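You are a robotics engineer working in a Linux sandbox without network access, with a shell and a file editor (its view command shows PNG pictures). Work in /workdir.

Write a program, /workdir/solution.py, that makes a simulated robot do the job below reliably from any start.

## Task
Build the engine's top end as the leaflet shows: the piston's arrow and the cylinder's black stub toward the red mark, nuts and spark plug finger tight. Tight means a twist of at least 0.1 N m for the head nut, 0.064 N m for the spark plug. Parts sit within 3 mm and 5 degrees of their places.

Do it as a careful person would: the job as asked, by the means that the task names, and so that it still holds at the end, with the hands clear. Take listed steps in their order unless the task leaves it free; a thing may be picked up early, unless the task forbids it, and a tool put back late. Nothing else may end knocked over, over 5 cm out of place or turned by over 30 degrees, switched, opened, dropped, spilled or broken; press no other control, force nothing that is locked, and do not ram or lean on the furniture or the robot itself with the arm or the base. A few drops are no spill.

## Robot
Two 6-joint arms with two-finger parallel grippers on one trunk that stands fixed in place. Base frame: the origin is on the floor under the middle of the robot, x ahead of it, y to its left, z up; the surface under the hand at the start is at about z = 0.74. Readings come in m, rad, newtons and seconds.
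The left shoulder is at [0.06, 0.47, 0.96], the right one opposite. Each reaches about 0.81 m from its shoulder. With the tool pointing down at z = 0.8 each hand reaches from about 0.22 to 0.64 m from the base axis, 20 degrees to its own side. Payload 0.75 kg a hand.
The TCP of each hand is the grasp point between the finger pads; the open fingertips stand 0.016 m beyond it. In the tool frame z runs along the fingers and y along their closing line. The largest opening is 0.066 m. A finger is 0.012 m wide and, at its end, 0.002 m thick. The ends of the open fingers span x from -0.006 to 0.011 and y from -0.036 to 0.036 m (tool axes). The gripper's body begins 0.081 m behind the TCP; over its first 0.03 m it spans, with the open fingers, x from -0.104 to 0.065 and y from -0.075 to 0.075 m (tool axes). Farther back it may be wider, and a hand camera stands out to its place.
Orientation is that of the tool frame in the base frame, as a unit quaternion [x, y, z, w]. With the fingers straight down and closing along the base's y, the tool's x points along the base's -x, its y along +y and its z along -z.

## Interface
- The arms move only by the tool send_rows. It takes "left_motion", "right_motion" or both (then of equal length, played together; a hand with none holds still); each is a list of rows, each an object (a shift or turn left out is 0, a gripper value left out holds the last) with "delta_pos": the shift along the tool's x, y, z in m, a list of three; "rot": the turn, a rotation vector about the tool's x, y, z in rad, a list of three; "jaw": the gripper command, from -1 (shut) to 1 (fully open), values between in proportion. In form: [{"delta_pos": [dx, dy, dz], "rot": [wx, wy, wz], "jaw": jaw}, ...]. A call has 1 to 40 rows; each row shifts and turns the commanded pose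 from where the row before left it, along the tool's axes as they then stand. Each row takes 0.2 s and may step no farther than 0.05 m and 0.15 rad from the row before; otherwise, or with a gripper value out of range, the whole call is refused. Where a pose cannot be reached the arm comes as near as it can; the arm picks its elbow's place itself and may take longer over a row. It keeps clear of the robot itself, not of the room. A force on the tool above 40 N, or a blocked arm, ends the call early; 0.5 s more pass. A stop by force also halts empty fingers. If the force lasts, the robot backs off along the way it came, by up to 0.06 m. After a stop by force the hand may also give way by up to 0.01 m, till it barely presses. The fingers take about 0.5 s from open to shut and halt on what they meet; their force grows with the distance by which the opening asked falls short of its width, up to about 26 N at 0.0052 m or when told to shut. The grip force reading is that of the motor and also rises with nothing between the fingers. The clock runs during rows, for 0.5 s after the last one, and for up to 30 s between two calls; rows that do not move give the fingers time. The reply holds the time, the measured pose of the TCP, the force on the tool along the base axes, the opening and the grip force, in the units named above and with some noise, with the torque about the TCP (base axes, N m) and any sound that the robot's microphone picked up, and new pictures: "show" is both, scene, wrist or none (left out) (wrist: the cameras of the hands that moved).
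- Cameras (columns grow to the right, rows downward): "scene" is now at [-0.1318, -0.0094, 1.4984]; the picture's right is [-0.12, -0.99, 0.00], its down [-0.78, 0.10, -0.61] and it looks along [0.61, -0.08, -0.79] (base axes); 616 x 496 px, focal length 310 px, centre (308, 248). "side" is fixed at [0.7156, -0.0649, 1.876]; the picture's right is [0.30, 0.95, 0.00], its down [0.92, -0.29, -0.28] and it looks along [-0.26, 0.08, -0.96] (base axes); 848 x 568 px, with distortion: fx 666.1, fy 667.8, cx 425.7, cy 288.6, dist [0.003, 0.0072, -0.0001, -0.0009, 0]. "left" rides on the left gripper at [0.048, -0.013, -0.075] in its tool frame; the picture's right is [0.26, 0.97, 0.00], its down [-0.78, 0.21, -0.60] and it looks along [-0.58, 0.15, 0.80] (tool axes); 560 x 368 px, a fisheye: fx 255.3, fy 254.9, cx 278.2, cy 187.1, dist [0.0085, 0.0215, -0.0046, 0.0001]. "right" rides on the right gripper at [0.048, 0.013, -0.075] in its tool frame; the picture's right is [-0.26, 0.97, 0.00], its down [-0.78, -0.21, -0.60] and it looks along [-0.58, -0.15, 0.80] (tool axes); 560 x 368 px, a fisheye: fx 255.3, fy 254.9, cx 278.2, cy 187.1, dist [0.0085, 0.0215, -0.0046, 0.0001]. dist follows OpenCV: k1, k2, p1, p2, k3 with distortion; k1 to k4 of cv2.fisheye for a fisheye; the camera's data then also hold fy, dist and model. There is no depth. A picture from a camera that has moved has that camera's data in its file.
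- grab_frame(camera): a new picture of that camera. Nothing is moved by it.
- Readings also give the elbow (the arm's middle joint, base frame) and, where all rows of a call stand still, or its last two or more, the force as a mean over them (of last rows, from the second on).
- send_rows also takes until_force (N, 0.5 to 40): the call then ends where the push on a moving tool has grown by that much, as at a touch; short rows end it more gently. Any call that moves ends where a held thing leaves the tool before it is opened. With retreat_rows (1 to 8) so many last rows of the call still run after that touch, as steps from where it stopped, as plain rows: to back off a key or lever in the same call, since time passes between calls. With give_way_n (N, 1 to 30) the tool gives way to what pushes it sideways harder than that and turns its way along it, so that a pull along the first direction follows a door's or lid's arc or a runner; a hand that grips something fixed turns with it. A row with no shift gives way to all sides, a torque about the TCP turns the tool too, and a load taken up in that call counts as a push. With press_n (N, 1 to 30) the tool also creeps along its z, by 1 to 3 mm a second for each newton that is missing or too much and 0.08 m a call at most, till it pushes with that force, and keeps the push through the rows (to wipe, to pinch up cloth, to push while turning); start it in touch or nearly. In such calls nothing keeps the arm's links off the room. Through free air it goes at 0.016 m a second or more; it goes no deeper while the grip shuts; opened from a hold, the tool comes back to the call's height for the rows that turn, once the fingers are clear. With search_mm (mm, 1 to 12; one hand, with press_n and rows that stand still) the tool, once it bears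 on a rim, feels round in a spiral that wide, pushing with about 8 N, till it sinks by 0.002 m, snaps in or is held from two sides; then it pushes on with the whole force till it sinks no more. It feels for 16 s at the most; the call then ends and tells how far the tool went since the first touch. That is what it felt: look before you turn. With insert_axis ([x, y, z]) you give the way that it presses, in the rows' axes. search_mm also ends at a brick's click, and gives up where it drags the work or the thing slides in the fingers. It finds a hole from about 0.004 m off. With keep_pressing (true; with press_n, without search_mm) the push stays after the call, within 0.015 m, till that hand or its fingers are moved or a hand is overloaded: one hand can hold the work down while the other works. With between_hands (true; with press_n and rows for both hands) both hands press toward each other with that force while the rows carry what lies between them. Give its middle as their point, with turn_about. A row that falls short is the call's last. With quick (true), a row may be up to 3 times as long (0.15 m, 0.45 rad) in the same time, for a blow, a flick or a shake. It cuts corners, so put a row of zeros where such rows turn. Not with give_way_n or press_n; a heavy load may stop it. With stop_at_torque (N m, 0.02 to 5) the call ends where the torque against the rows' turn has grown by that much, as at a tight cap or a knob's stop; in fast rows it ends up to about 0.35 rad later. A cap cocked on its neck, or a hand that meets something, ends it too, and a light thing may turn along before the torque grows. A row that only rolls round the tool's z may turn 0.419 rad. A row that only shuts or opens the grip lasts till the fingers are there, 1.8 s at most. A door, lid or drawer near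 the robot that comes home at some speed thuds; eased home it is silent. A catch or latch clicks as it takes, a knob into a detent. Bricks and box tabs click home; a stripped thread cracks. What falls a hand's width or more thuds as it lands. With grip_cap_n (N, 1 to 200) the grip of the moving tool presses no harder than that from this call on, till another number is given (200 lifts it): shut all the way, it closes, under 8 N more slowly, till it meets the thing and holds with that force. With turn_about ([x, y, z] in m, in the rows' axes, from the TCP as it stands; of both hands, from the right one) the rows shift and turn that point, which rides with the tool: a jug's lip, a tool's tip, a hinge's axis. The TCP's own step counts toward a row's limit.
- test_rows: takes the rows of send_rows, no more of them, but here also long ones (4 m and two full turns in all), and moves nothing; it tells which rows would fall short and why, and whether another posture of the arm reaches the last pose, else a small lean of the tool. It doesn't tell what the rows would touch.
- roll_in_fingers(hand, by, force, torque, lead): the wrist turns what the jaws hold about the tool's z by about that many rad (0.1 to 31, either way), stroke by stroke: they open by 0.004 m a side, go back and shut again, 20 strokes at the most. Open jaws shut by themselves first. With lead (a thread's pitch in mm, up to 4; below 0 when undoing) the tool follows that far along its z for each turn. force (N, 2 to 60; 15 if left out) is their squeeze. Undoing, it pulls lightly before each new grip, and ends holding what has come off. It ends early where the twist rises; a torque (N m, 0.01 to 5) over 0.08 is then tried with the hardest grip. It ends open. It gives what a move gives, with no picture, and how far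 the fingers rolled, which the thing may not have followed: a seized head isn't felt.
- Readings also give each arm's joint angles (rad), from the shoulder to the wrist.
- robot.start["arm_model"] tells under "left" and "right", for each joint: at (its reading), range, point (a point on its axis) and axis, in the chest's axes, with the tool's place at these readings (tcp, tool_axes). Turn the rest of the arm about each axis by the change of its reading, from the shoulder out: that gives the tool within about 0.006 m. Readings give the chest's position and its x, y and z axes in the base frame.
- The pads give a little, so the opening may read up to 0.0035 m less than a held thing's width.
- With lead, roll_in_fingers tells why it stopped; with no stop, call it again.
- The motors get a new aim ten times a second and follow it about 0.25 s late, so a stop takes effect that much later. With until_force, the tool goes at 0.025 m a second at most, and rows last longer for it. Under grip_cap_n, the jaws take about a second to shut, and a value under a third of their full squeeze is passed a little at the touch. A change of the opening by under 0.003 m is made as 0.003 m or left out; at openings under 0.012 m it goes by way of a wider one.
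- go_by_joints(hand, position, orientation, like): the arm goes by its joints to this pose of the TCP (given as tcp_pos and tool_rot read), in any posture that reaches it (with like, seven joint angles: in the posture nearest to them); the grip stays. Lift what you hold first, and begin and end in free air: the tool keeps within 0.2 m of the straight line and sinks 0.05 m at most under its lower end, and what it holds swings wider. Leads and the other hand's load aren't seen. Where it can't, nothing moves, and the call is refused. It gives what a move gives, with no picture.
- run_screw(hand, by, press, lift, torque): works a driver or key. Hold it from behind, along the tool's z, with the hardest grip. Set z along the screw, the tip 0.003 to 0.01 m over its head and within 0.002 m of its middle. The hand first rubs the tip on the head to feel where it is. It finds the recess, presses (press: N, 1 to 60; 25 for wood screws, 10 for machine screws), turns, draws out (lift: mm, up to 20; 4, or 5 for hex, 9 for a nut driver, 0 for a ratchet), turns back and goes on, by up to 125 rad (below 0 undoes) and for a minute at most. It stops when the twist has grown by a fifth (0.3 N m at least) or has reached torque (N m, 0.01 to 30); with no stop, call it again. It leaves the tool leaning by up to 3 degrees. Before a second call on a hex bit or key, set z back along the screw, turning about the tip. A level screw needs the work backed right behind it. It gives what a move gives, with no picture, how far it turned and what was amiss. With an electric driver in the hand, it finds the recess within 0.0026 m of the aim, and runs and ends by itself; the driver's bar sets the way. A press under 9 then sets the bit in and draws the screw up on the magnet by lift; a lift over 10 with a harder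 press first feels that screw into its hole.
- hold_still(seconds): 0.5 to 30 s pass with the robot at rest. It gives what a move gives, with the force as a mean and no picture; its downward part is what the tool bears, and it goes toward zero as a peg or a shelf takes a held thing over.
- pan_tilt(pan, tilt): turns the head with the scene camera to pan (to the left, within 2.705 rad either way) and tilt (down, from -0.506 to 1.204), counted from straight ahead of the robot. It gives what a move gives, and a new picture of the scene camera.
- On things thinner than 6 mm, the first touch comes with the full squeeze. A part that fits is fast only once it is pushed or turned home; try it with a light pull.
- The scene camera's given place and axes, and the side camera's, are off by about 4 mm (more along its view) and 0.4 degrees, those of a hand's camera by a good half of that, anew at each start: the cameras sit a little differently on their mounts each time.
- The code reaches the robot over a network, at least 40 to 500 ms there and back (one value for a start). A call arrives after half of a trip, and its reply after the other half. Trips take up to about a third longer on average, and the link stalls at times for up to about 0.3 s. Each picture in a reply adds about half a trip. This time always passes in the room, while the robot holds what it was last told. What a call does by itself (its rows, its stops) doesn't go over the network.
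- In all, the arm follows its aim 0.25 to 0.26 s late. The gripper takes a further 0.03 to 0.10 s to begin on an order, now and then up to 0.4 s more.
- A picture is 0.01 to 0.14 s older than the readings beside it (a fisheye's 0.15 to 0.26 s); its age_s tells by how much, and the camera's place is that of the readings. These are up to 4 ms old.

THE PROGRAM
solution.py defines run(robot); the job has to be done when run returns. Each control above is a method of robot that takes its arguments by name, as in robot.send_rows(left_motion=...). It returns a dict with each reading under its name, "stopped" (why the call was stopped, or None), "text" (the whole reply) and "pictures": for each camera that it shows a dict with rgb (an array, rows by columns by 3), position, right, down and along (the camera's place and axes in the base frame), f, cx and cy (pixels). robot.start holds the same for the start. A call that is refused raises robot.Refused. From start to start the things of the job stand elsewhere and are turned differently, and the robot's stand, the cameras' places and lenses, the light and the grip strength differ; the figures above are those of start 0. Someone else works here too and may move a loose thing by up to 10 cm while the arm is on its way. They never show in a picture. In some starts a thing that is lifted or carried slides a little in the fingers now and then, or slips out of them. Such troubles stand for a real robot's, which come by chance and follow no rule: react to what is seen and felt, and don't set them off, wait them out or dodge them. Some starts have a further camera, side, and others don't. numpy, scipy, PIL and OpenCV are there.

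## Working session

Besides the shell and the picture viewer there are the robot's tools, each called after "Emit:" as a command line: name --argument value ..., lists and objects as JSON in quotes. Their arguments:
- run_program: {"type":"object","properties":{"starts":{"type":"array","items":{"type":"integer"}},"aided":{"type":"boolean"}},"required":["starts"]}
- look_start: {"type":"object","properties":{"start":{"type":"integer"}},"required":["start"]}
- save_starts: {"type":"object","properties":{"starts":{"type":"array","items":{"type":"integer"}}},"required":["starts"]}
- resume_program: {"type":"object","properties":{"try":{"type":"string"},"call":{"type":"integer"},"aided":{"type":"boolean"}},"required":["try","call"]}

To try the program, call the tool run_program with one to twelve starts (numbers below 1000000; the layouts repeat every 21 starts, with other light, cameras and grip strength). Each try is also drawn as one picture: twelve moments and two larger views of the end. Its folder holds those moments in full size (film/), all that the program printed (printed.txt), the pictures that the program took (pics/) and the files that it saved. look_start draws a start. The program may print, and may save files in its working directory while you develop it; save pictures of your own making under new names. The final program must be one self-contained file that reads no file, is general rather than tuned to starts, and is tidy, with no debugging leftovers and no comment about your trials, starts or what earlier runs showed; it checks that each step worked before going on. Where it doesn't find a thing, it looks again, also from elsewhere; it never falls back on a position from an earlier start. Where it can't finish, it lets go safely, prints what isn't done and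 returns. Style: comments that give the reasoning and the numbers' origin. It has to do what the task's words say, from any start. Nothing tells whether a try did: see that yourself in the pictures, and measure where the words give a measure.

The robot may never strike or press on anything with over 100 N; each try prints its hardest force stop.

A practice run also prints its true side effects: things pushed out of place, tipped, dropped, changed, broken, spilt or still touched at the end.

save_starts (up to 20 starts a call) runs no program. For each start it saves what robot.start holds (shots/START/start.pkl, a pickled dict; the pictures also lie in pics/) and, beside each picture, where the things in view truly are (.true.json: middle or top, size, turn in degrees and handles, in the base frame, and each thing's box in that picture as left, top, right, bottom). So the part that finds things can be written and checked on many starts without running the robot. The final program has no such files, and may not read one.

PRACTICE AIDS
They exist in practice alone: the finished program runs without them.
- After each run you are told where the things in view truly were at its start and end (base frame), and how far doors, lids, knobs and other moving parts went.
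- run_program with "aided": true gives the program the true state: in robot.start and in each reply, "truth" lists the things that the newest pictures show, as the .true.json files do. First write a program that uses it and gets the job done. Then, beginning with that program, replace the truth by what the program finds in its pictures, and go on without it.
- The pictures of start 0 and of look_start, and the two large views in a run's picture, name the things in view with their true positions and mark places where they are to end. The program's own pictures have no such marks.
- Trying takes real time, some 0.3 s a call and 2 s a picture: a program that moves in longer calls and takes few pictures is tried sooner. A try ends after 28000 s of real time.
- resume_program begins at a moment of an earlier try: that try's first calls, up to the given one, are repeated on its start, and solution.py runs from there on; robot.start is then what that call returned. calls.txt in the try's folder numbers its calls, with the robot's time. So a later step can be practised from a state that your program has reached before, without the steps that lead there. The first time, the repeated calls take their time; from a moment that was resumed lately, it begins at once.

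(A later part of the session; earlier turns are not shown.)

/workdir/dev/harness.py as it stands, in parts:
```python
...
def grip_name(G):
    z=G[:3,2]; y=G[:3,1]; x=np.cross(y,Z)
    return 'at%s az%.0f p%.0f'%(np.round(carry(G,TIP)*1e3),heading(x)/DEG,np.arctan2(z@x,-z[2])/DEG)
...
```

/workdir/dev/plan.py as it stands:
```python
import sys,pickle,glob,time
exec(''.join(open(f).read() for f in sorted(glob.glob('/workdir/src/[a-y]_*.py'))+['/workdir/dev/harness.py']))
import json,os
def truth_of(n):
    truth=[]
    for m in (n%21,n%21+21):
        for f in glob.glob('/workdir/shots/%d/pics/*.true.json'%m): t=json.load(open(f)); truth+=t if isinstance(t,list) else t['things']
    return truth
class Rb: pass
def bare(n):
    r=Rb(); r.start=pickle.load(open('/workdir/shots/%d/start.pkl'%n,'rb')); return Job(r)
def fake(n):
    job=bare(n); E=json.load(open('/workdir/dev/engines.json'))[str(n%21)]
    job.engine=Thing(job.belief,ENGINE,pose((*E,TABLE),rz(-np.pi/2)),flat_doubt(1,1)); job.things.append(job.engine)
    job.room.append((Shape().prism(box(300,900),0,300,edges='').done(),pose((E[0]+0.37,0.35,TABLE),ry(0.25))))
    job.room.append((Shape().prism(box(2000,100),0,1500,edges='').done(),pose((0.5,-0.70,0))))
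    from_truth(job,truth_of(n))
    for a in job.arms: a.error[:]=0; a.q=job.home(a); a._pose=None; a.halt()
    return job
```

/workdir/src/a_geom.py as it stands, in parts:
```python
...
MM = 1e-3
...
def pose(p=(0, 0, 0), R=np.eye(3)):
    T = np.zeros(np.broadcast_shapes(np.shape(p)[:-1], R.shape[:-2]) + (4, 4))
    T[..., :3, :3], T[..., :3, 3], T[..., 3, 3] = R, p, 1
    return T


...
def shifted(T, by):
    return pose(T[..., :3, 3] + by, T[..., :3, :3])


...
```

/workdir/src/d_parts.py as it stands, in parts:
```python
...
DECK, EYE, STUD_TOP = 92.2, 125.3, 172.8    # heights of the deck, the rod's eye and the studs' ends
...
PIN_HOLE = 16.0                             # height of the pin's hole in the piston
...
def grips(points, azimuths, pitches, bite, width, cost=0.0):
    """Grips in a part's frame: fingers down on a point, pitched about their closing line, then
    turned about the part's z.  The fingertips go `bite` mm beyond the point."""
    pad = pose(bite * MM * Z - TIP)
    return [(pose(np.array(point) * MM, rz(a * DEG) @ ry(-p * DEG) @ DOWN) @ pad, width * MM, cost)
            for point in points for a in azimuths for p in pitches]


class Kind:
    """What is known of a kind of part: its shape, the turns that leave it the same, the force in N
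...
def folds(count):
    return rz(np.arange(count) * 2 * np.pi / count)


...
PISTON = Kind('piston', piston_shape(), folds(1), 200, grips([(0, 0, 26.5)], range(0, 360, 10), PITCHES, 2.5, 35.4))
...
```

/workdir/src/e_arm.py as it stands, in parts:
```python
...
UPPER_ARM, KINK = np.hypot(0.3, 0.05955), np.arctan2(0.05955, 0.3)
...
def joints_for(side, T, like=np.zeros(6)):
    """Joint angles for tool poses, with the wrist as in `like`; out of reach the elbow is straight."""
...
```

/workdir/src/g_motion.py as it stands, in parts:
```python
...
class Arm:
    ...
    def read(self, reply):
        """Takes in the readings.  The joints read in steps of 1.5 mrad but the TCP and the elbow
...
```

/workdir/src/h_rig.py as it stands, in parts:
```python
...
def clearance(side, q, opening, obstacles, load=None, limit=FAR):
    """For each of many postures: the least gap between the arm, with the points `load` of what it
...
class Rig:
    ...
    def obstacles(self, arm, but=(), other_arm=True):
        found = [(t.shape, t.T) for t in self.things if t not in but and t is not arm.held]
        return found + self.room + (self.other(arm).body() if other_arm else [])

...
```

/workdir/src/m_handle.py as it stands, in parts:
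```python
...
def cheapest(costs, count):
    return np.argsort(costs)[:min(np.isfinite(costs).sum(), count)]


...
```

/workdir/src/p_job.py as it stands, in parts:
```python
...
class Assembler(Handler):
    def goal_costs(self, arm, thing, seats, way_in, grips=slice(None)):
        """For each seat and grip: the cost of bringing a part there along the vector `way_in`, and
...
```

View /workdir/view/a.png

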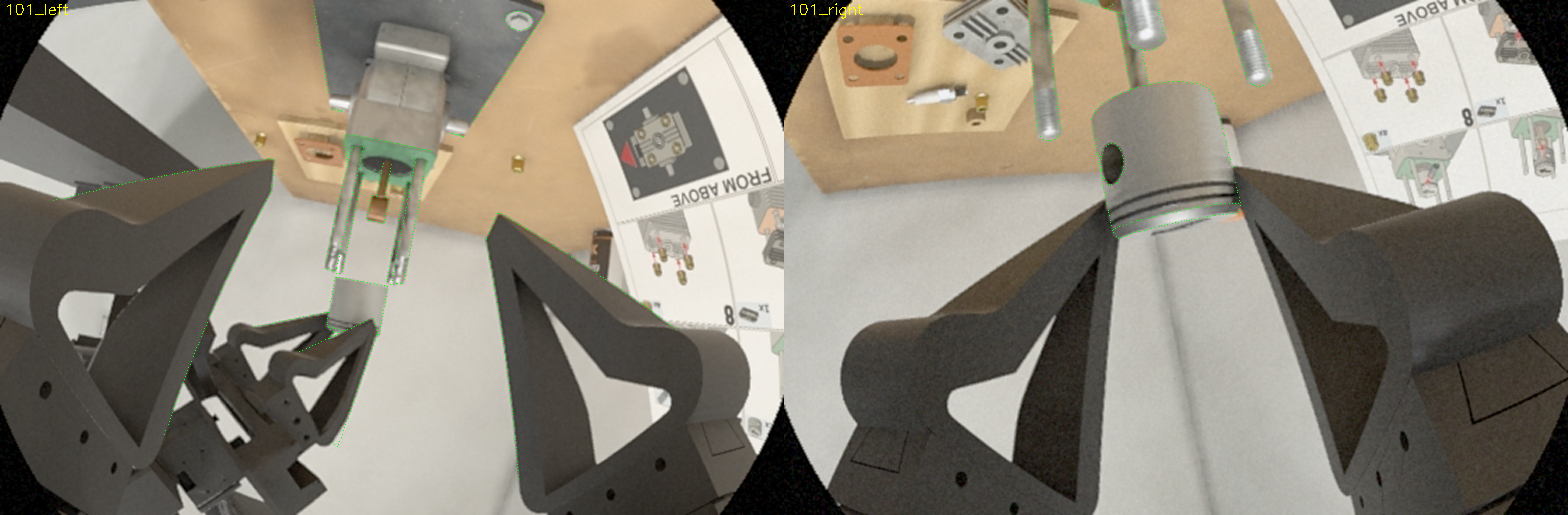

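```bash
cd /workdir; cat > /tmp/p.py <<'EOF'
exec(open('/workdir/dev/plan.py').read())
for n in (1,8,3,2):
    job=fake(n); arm=job.right
    thing=[t for t in job.things if t.kind is PISTON][0]
    for zg,drop in ((26.5,3),(29,6)):
        K=Kind('piston',PISTON.shape,folds(1),200,grips([(0,0,zg)],range(0,360,10),range(-35,86,5),2.5,35.4)); thing.kind=K
        low=pose((EYE-PIN_HOLE+drop)*MM*Z)[None]; rise=(STUD_TOP+12-(EYE-PIN_HOLE)-drop)*MM
        c=job.goal_costs(arm,thing,low,-rise*Z)[0]
        print('layout',n,zg,drop)
        for k in cheapest(c,9):
            T=job.engine.T@low[0]@K.grips[k]; q=joints_for('right',T); qt=joints_for('right',shifted(T,rise*Z))
            print('  ',grip_name(K.grips[k]),'%.2f'%c[k],'gap %.1f'%(1e3*clearance('right',q[None],0.0354,job.obstacles(arm,[thing],False))[0]),'bend %.2f %.2f'%(q[2]-KINK,qt[2]-KINK),q[3:5])
EOF
python /tmp/p.py; python dev/ov.py 013_start1 120 122 127 130 -w pin -s 5 -r 55 -g 1.2
```

```text
layout 1 26.5 3
   at[-2.  2. 26.] az130 p80 0.55 gap 5.6 bend 1.78 1.79 [ 0.233 -0.848]
   at[-2.  2. 26.] az130 p85 0.62 gap 4.8 bend 1.79 1.80 [ 0.214 -0.983]
   at[-2.  2. 26.] az130 p70 0.89 gap 4.2 bend 1.75 1.73 [ 0.305 -0.567]
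   at[-2.  2. 26.] az130 p75 0.97 gap 2.9 bend 1.77 1.76 [ 0.261 -0.709]
   at[-1.  2. 25.] az130 p65 1.32 gap 4.2 bend 1.72 1.68 [ 0.379 -0.425]
   at[-1.  2. 26.] az120 p85 1.41 gap 4.8 bend 1.74 1.76 [ 0.533 -1.005]
   at[-2.  2. 26.] az140 p85 1.41 gap 3.9 bend 1.79 1.81 [-0.114 -0.98 ]
   at[-2.  2. 26.] az140 p80 1.46 gap 3.6 bend 1.79 1.79 [-0.125 -0.844]
   at[-2.  2. 26.] az140 p75 1.67 gap 3.3 bend 1.78 1.77 [-0.14  -0.703]
layout 1 29 6
   at[-2.  2. 29.] az130 p85 0.50 gap 3.4 bend 1.79 1.80 [ 0.216 -0.971]
   at[-2.  2. 29.] az130 p80 0.69 gap 4.4 bend 1.79 1.79 [ 0.236 -0.835]
   at[-2.  2. 28.] az130 p75 0.83 gap 4.1 bend 1.77 1.76 [ 0.265 -0.695]
   at[-2.  2. 28.] az130 p70 0.85 gap 3.3 bend 1.75 1.72 [ 0.311 -0.554]
   at[-2.  2. 29.] az140 p85 1.18 gap 3.9 bend 1.80 1.81 [-0.115 -0.968]
   at[-1.  2. 29.] az120 p85 1.40 gap 3.4 bend 1.74 1.76 [ 0.537 -0.994]
   at[-2.  2. 28.] az140 p75 1.45 gap 3.3 bend 1.78 1.77 [-0.142 -0.689]
   at[-2.  2. 29.] az140 p80 1.48 gap 3.6 bend 1.79 1.79 [-0.126 -0.831]
   at[-1.  2. 28.] az130 p65 1.57 gap 2.9 bend 1.72 1.68 [ 0.391 -0.412]
layout 8 26.5 3
   at[-2.  2. 26.] az130 p80 0.57 gap 5.6 bend 2.06 2.07 [-0.038 -1.006]
   at[-2.  2. 26.] az130 p85 0.64 gap 4.8 bend 2.06 2.08 [-0.036 -1.152]
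   at[-0.  0. 24.] az180 p10 0.66 gap 3.6 bend 1.12 0.96 [0.154 1.163]
   at[-0.  0. 24.] az180 p5 0.72 gap 3.5 bend 1.04 0.88 [0.073 1.244]
   at[-2.  2. 26.] az130 p70 0.84 gap 4.2 bend 2.04 2.01 [-0.046 -0.7  ]
   at[ 2.  2. 26.] az50 p80 0.88 gap 5.6 bend 1.07 1.07 [-1.305  1.64 ]
   at[ 2.  2. 26.] az50 p70 0.97 gap 4.6 bend 1.09 1.06 [-1.175  1.542]
   at[-2.  2. 26.] az130 p75 0.98 gap 2.9 bend 2.05 2.04 [-0.041 -0.854]
   at[ 1.  2. 25.] az50 p65 1.04 gap 4.5 bend 1.10 1.06 [-1.107  1.496]
layout 8 29 6
   at[-0.  0. 27.] az180 p5 0.35 gap 4.8 bend 1.04 0.88 [0.073 1.259]
   at[-0.  0. 27.] az180 p10 0.44 gap 4.4 bend 1.11 0.96 [0.153 1.178]
   at[-2.  2. 29.] az130 p85 0.53 gap 3.4 bend 2.07 2.08 [-0.036 -1.137]
   at[-2.  2. 29.] az130 p80 0.71 gap 4.4 bend 2.07 2.07 [-0.039 -0.989]
   at[ 0.  0. 27.] az0 p0 0.77 gap 4.3 bend 0.99 0.82 [0.    1.334]
   at[-2.  2. 28.] az130 p70 0.80 gap 3.3 bend 2.04 2.01 [-0.047 -0.683]
   at[-1.  0. 27.] az180 p15 0.81 gap 2.5 bend 1.18 1.03 [0.242 1.103]
   at[-0.  0. 27.] az0 p-5 0.83 gap 2.8 bend 1.06 0.91 [0.074 1.247]
   at[ 0.  0. 27.] az0 p5 0.84 gap 4.8 bend 0.90 0.72 [-0.067  1.425]
layout 3 26.5 3
   at[-2.  2. 26.] az130 p80 0.54 gap 5.6 bend 1.78 1.79 [-0.014 -0.836]
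   at[-2.  2. 26.] az130 p85 0.61 gap 4.8 bend 1.78 1.80 [-0.013 -0.973]
   at[-2.  2. 26.] az130 p70 0.93 gap 4.2 bend 1.75 1.72 [-0.018 -0.55 ]
   at[-2.  2. 26.] az130 p75 0.96 gap 2.9 bend 1.77 1.76 [-0.015 -0.695]
   at[-1.  2. 26.] az120 p85 1.39 gap 4.8 bend 1.76 1.78 [ 0.315 -0.982]
   at[-2.  2. 26.] az140 p85 1.42 gap 3.9 bend 1.76 1.78 [-0.339 -0.983]
   at[-2.  2. 26.] az140 p80 1.47 gap 3.6 bend 1.76 1.76 [-0.37  -0.851]
   at[-1.  2. 25.] az130 p65 1.51 gap 4.2 bend 1.72 1.68 [-0.023 -0.402]
   at[-2.  2. 26.] az140 p75 1.68 gap 3.3 bend 1.75 1.74 [-0.414 -0.716]
layout 3 29 6
   at[-2.  2. 29.] az130 p85 0.50 gap 3.4 bend 1.79 1.80 [-0.013 -0.961]
   at[-2.  2. 29.] az130 p80 0.68 gap 4.4 bend 1.79 1.79 [-0.014 -0.823]
   at[-2.  2. 28.] az130 p75 0.82 gap 4.1 bend 1.77 1.76 [-0.016 -0.681]
   at[-2.  2. 28.] az130 p70 0.90 gap 3.3 bend 1.75 1.72 [-0.019 -0.536]
   at[-2.  2. 29.] az140 p85 1.19 gap 3.9 bend 1.77 1.78 [-0.342 -0.972]
   at[-1.  2. 29.] az120 p85 1.39 gap 3.4 bend 1.77 1.78 [ 0.317 -0.97 ]
   at[-2.  2. 28.] az140 p75 1.47 gap 3.3 bend 1.75 1.74 [-0.42  -0.704]
   at[-2.  2. 29.] az140 p80 1.49 gap 3.6 bend 1.76 1.76 [-0.374 -0.839]
   at[-2.  2. 28.] az140 p70 1.63 gap 2.9 bend 1.73 1.70 [-0.49  -0.568]
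layout 2 26.5 3
   at[-2.  2. 26.] az130 p80 0.54 gap 5.6 bend 1.46 1.47 [ 0.008 -0.657]
   at[-2.  2. 26.] az130 p85 0.61 gap 4.8 bend 1.47 1.49 [ 0.007 -0.787]
   at[-2.  2. 26.] az130 p75 1.05 gap 2.9 bend 1.45 1.44 [ 0.01  -0.521]
   at[-1.  2. 26.] az120 p85 1.40 gap 4.8 bend 1.44 1.46 [ 0.365 -0.804]
   at[-2.  2. 26.] az130 p70 1.42 gap 4.2 bend 1.42 1.40 [ 0.012 -0.381]
   at[-2.  2. 26.] az140 p85 1.42 gap 3.9 bend 1.44 1.46 [-0.352 -0.803]
   at[-2.  2. 26.] az140 p80 1.47 gap 3.6 bend 1.44 1.45 [-0.399 -0.679]
   at[-2.  2. 26.] az140 p75 1.71 gap 3.3 bend 1.43 1.42 [-0.469 -0.551]
   at[-1.  2. 26.] az120 p80 1.74 gap 2.3 bend 1.44 1.44 [ 0.414 -0.68 ]
layout 2 29 6
   at[-2.  2. 29.] az130 p85 0.50 gap 3.4 bend 1.47 1.48 [ 0.007 -0.777]
   at[-2.  2. 29.] az130 p80 0.68 gap 4.4 bend 1.47 1.47 [ 0.008 -0.646]
   at[-2.  2. 28.] az130 p75 0.92 gap 4.1 bend 1.45 1.44 [ 0.01 -0.51]
   at[-2.  2. 29.] az140 p85 1.19 gap 3.9 bend 1.45 1.46 [-0.355 -0.793]
   at[-1.  2. 29.] az120 p85 1.39 gap 3.4 bend 1.45 1.46 [ 0.369 -0.795]
   at[-2.  2. 28.] az130 p70 1.41 gap 3.3 bend 1.42 1.40 [ 0.013 -0.369]
   at[-2.  2. 29.] az140 p80 1.49 gap 3.6 bend 1.44 1.44 [-0.404 -0.669]
   at[-2.  2. 28.] az140 p75 1.49 gap 3.3 bend 1.43 1.41 [-0.477 -0.541]
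   at[-2.  2. 28.] az140 p70 1.88 gap 2.9 bend 1.40 1.37 [-0.6   -0.415]
```

View /workdir/view/a.png

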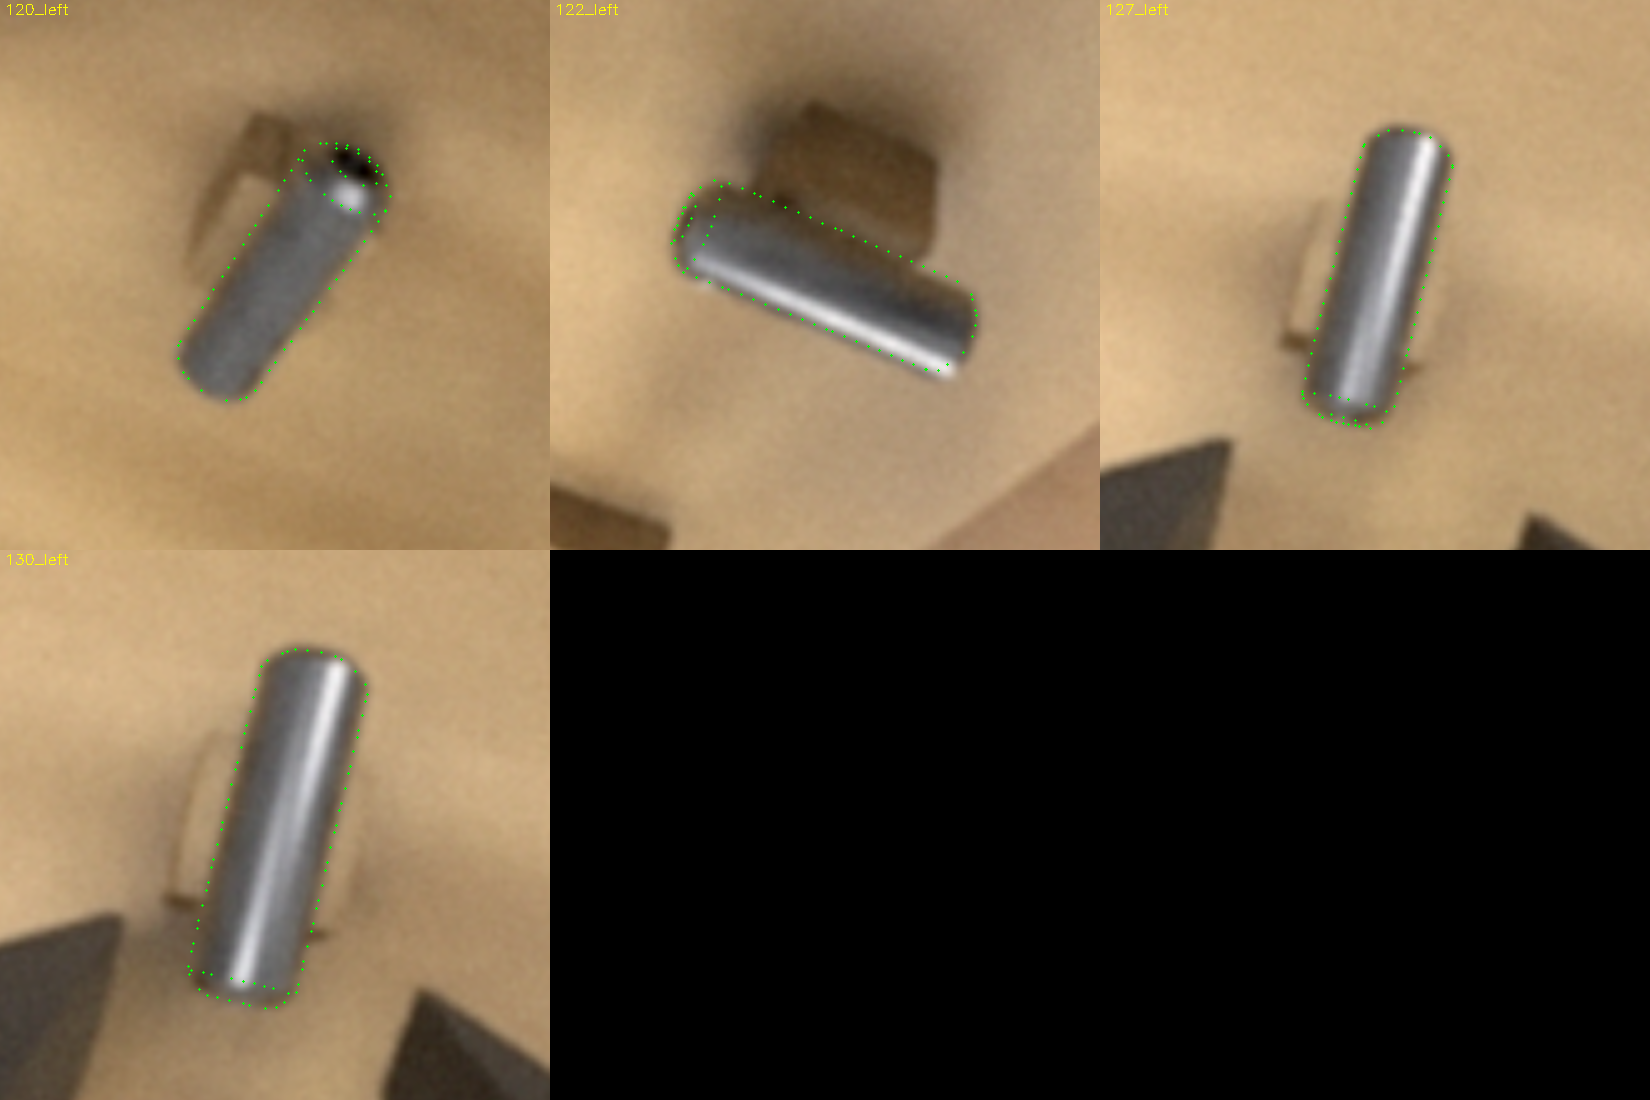

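```bash
cd /workdir; cat > /tmp/p.py <<'EOF'
exec(open('/workdir/dev/plan.py').read())
for n in (1,8,3,2):
    job=fake(n)
    thing=[t for t in job.things if t.kind is PISTON][0]
    for arm in job.arms:
      for zg,drop in ((29,5),):
        K=Kind('piston',PISTON.shape,folds(1),200,grips([(0,0,zg)],range(0,360,10),range(-35,66,5),2.5,35.4)); thing.kind=K
        low=pose((EYE-PIN_HOLE+drop)*MM*Z)[None]; rise=(STUD_TOP+12-(EYE-PIN_HOLE)-drop)*MM
        c=job.goal_costs(arm,thing,low,-rise*Z)[0]
        print('layout',n,arm.side,zg,drop)
        for k in cheapest(c,7):
            T=job.engine.T@low[0]@K.grips[k]; q=joints_for(arm.side,T); qt=joints_for(arm.side,shifted(T,rise*Z))
            print('  ',grip_name(K.grips[k]),'%.2f'%c[k],'gap %.1f'%(1e3*clearance(arm.side,q[None],0.0354,job.obstacles(arm,[thing],False))[0]),'bend %.2f %.2f'%(q[2]-KINK,qt[2]-KINK),q[3:5],qt[3:5])
EOF
python /tmp/p.py
```

```text
layout 1 left 29 5
   at[ 1.  2. 28.] az50 p65 1.43 gap 3.9 bend 1.38 1.34 [-0.923 -0.335] [-1.433 -0.268]
   at[ 1.  2. 28.] az50 p60 1.96 gap 2.4 bend 1.33 1.27 [-1.34  -0.256] [1.154 0.273]
   at[ 1.  1. 27.] az50 p50 2.31 gap 0.1 bend 1.19 1.11 [0.731 0.318] [0.484 0.466]
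   at[ 1.  2. 28.] az50 p55 2.34 gap 1.1 bend 1.27 1.20 [1.207 0.247] [0.731 0.349]
   at[ 1.  2. 28.] az60 p60 2.35 gap 1.0 bend 1.26 1.20 [1.53  0.448] [1.198 0.484]
   at[ 1.  2. 28.] az60 p55 2.41 gap 1.1 bend 1.20 1.13 [1.207 0.445] [0.92 0.53]
   at[ 1.  2. 28.] az60 p65 2.55 gap 0.1 bend 1.30 1.26 [-1.328 -0.494] [1.5  0.48]
layout 1 right 29 5
   at[-1.  2. 28.] az130 p65 1.38 gap 3.9 bend 1.72 1.68 [ 0.389 -0.414] [ 0.683 -0.244]
   at[-1.  2. 28.] az130 p60 2.32 gap 2.4 bend 1.67 1.62 [ 0.55  -0.276] [ 1.293 -0.149]
   at[-2.  1. 28.] az140 p65 2.39 gap 2.2 bend 1.72 1.68 [-0.211 -0.401] [-0.397 -0.213]
   at[-1.  2. 28.] az120 p60 2.42 gap 1.2 bend 1.63 1.58 [ 1.112 -0.4  ] [-1.55   0.357]
   at[-1.  2. 28.] az120 p65 2.47 gap 0.1 bend 1.67 1.63 [ 0.885 -0.502] [ 1.229 -0.406]
   at[-1.  0. 27.] az180 p20 2.49 gap 0.5 bend 0.85 0.68 [0.285 1.148] [0.266 1.351]
   at[-1.  0. 27.] az180 p15 2.52 gap 2.0 bend 0.74 0.53 [0.201 1.254] [0.192 1.476]
layout 8 left 29 5
   at[ 1.  2. 28.] az50 p65 1.81 gap 3.9 bend 0.83 0.77 [1.363 0.362] [1.015 0.421]
   at[ 1.  2. 28.] az50 p60 2.28 gap 2.4 bend 0.75 0.67 [0.977 0.405] [0.727 0.514]
   at[ 1.  2. 28.] az50 p55 3.42 gap 1.1 bend 0.65 0.54 [0.685 0.501] [0.527 0.649]
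   at[ 2.  1. 28.] az40 p60 3.52 gap 1.6 bend 0.83 0.75 [0.678 0.218] [0.396 0.359]
   at[ 2.  1. 28.] az40 p55 3.56 gap 0.8 bend 0.73 0.63 [0.369 0.356] [0.255 0.522]
   at[ 2.  1. 28.] az40 p65 3.69 gap 2.3 bend 0.90 0.85 [1.461 0.145] [0.71  0.223]
   at[ 1.  2. 28.] az60 p65 3.87 gap 0.1 bend 0.69 0.62 [1.256 0.586] [1.055 0.65 ]
layout 8 right 29 5
   at[-0.  0. 27.] az180 p5 0.39 gap 4.7 bend 1.04 0.88 [0.073 1.256] [0.07  1.462]
   at[-0.  0. 27.] az180 p10 0.53 gap 3.9 bend 1.11 0.96 [0.153 1.175] [0.144 1.376]
   at[ 0.  0. 27.] az0 p0 0.72 gap 4.4 bend 0.99 0.82 [0.    1.331] [0.    1.539]
   at[ 0.  0. 27.] az180 p0 0.82 gap 4.4 bend 0.96 0.79 [0.    1.344] [0.    1.553]
   at[ 0.  0. 27.] az0 p5 0.88 gap 4.7 bend 0.91 0.72 [-0.067  1.423] [-0.067  1.635]
   at[-0.  0. 27.] az0 p-5 0.93 gap 2.4 bend 1.06 0.91 [0.074 1.244] [0.07  1.449]
   at[-1.  0. 27.] az180 p15 0.97 gap 2.0 bend 1.18 1.03 [0.243 1.101] [0.224 1.297]
layout 3 left 29 5
   at[ 1.  2. 28.] az50 p65 1.96 gap 3.9 bend 0.96 0.91 [-1.555 -0.241] [1.022 0.284]
   at[ 1.  2. 28.] az50 p60 2.11 gap 2.4 bend 0.89 0.82 [0.999 0.271] [0.646 0.383]
   at[ 1.  2. 28.] az50 p55 2.48 gap 1.1 bend 0.80 0.71 [0.613 0.371] [0.433 0.521]
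   at[ 1.  2. 28.] az60 p65 2.99 gap 0.1 bend 0.87 0.81 [1.405 0.455] [1.12  0.502]
   at[ 1.  2. 28.] az60 p60 3.05 gap 1.0 bend 0.80 0.72 [1.088 0.479] [0.855 0.572]
   at[ 2.  1. 28.] az40 p55 3.27 gap 0.8 bend 0.84 0.75 [0.088 0.277] [0.056 0.447]
   at[ 1.  1. 27.] az50 p50 3.56 gap 0.1 bend 0.69 0.56 [0.401 0.512] [0.307 0.687]
layout 3 right 29 5
   at[-1.  2. 28.] az130 p65 1.58 gap 3.9 bend 1.72 1.68 [-0.024 -0.391] [-0.046 -0.196]
   at[-2.  1. 28.] az140 p65 2.10 gap 2.2 bend 1.70 1.65 [-0.603 -0.436] [-0.961 -0.297]
   at[-1.  2. 28.] az120 p65 2.67 gap 0.1 bend 1.70 1.66 [ 0.563 -0.43 ] [ 0.915 -0.285]
   at[-2.  1. 28.] az140 p60 2.84 gap 1.5 bend 1.65 1.60 [-0.817 -0.313] [-1.469 -0.227]
   at[ 1.  2. 28.] az60 p60 2.87 gap 1.0 bend 0.84 0.77 [-1.087  1.358] [-1.062  1.436]
   at[-1.  0. 27.] az180 p20 2.91 gap 0.5 bend 0.78 0.58 [0.307 1.217] [0.291 1.425]
   at[-1.  2. 28.] az120 p60 2.93 gap 1.2 bend 1.66 1.60 [ 0.771 -0.304] [ 1.446 -0.211]
layout 2 left 29 5
   at[ 1.  2. 28.] az50 p55 2.43 gap 1.1 bend 0.86 0.78 [0.386 0.287] [0.248 0.449]
   at[ 1.  2. 28.] az50 p60 2.75 gap 2.4 bend 0.95 0.88 [0.814 0.158] [0.406 0.294]
   at[ 1.  2. 28.] az50 p65 2.76 gap 3.9 bend 1.02 0.97 [-1.241 -0.129] [0.825 0.167]
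   at[ 1.  2. 28.] az60 p60 2.76 gap 1.0 bend 0.89 0.82 [1.105 0.353] [0.792 0.449]
   at[ 1.  2. 28.] az60 p65 2.94 gap 0.1 bend 0.96 0.91 [1.539 0.334] [1.127 0.372]
   at[ 1.  1. 27.] az50 p50 3.09 gap 0.1 bend 0.76 0.64 [0.229 0.443] [0.168 0.621]
   at[ 1.  2. 28.] az60 p55 3.13 gap 1.1 bend 0.80 0.71 [0.757 0.431] [0.563 0.567]
layout 2 right 29 5
   at[-2.  1. 28.] az140 p65 2.56 gap 2.2 bend 1.36 1.32 [-0.825 -0.299] [-1.403 -0.221]
   at[-1.  2. 28.] az130 p65 2.69 gap 3.9 bend 1.38 1.34 [ 0.019 -0.227] [ 0.076 -0.058]
   at[-1.  1. 27.] az130 p50 2.78 gap 0.3 bend 1.19 1.11 [-0.016  0.221] [-0.009  0.399]
   at[-1.  2. 28.] az120 p65 3.06 gap 0.1 bend 1.36 1.32 [ 0.849 -0.304] [ 1.417 -0.229]
   at[-1.  2. 28.] az120 p60 3.14 gap 1.2 bend 1.31 1.26 [ 1.313 -0.22 ] [-1.082  0.241]
   at[-2.  1. 28.] az140 p60 3.18 gap 1.5 bend 1.31 1.26 [-1.295 -0.212] [1.072 0.233]
   at[-1.  2. 28.] az120 p55 3.24 gap 1.1 bend 1.25 1.18 [-1.136  0.217] [-0.646  0.33 ]
```

```bash
cd /workdir; python - <<'EOF'
import cv2,numpy as np
ims=[]
for n in (0,3,7,12,17,22,26,30,35):
    im=cv2.imread('shots/%d/pics/000_right.png'%n); cv2.putText(im,str(n),(4,16),0,0.6,(0,255,255),2); ims.append(im)
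cv2.imwrite('view/a.png',np.vstack([np.hstack(ims[i:i+3]) for i in (0,3,6)]))
EOF
```

```text
(no output)
```

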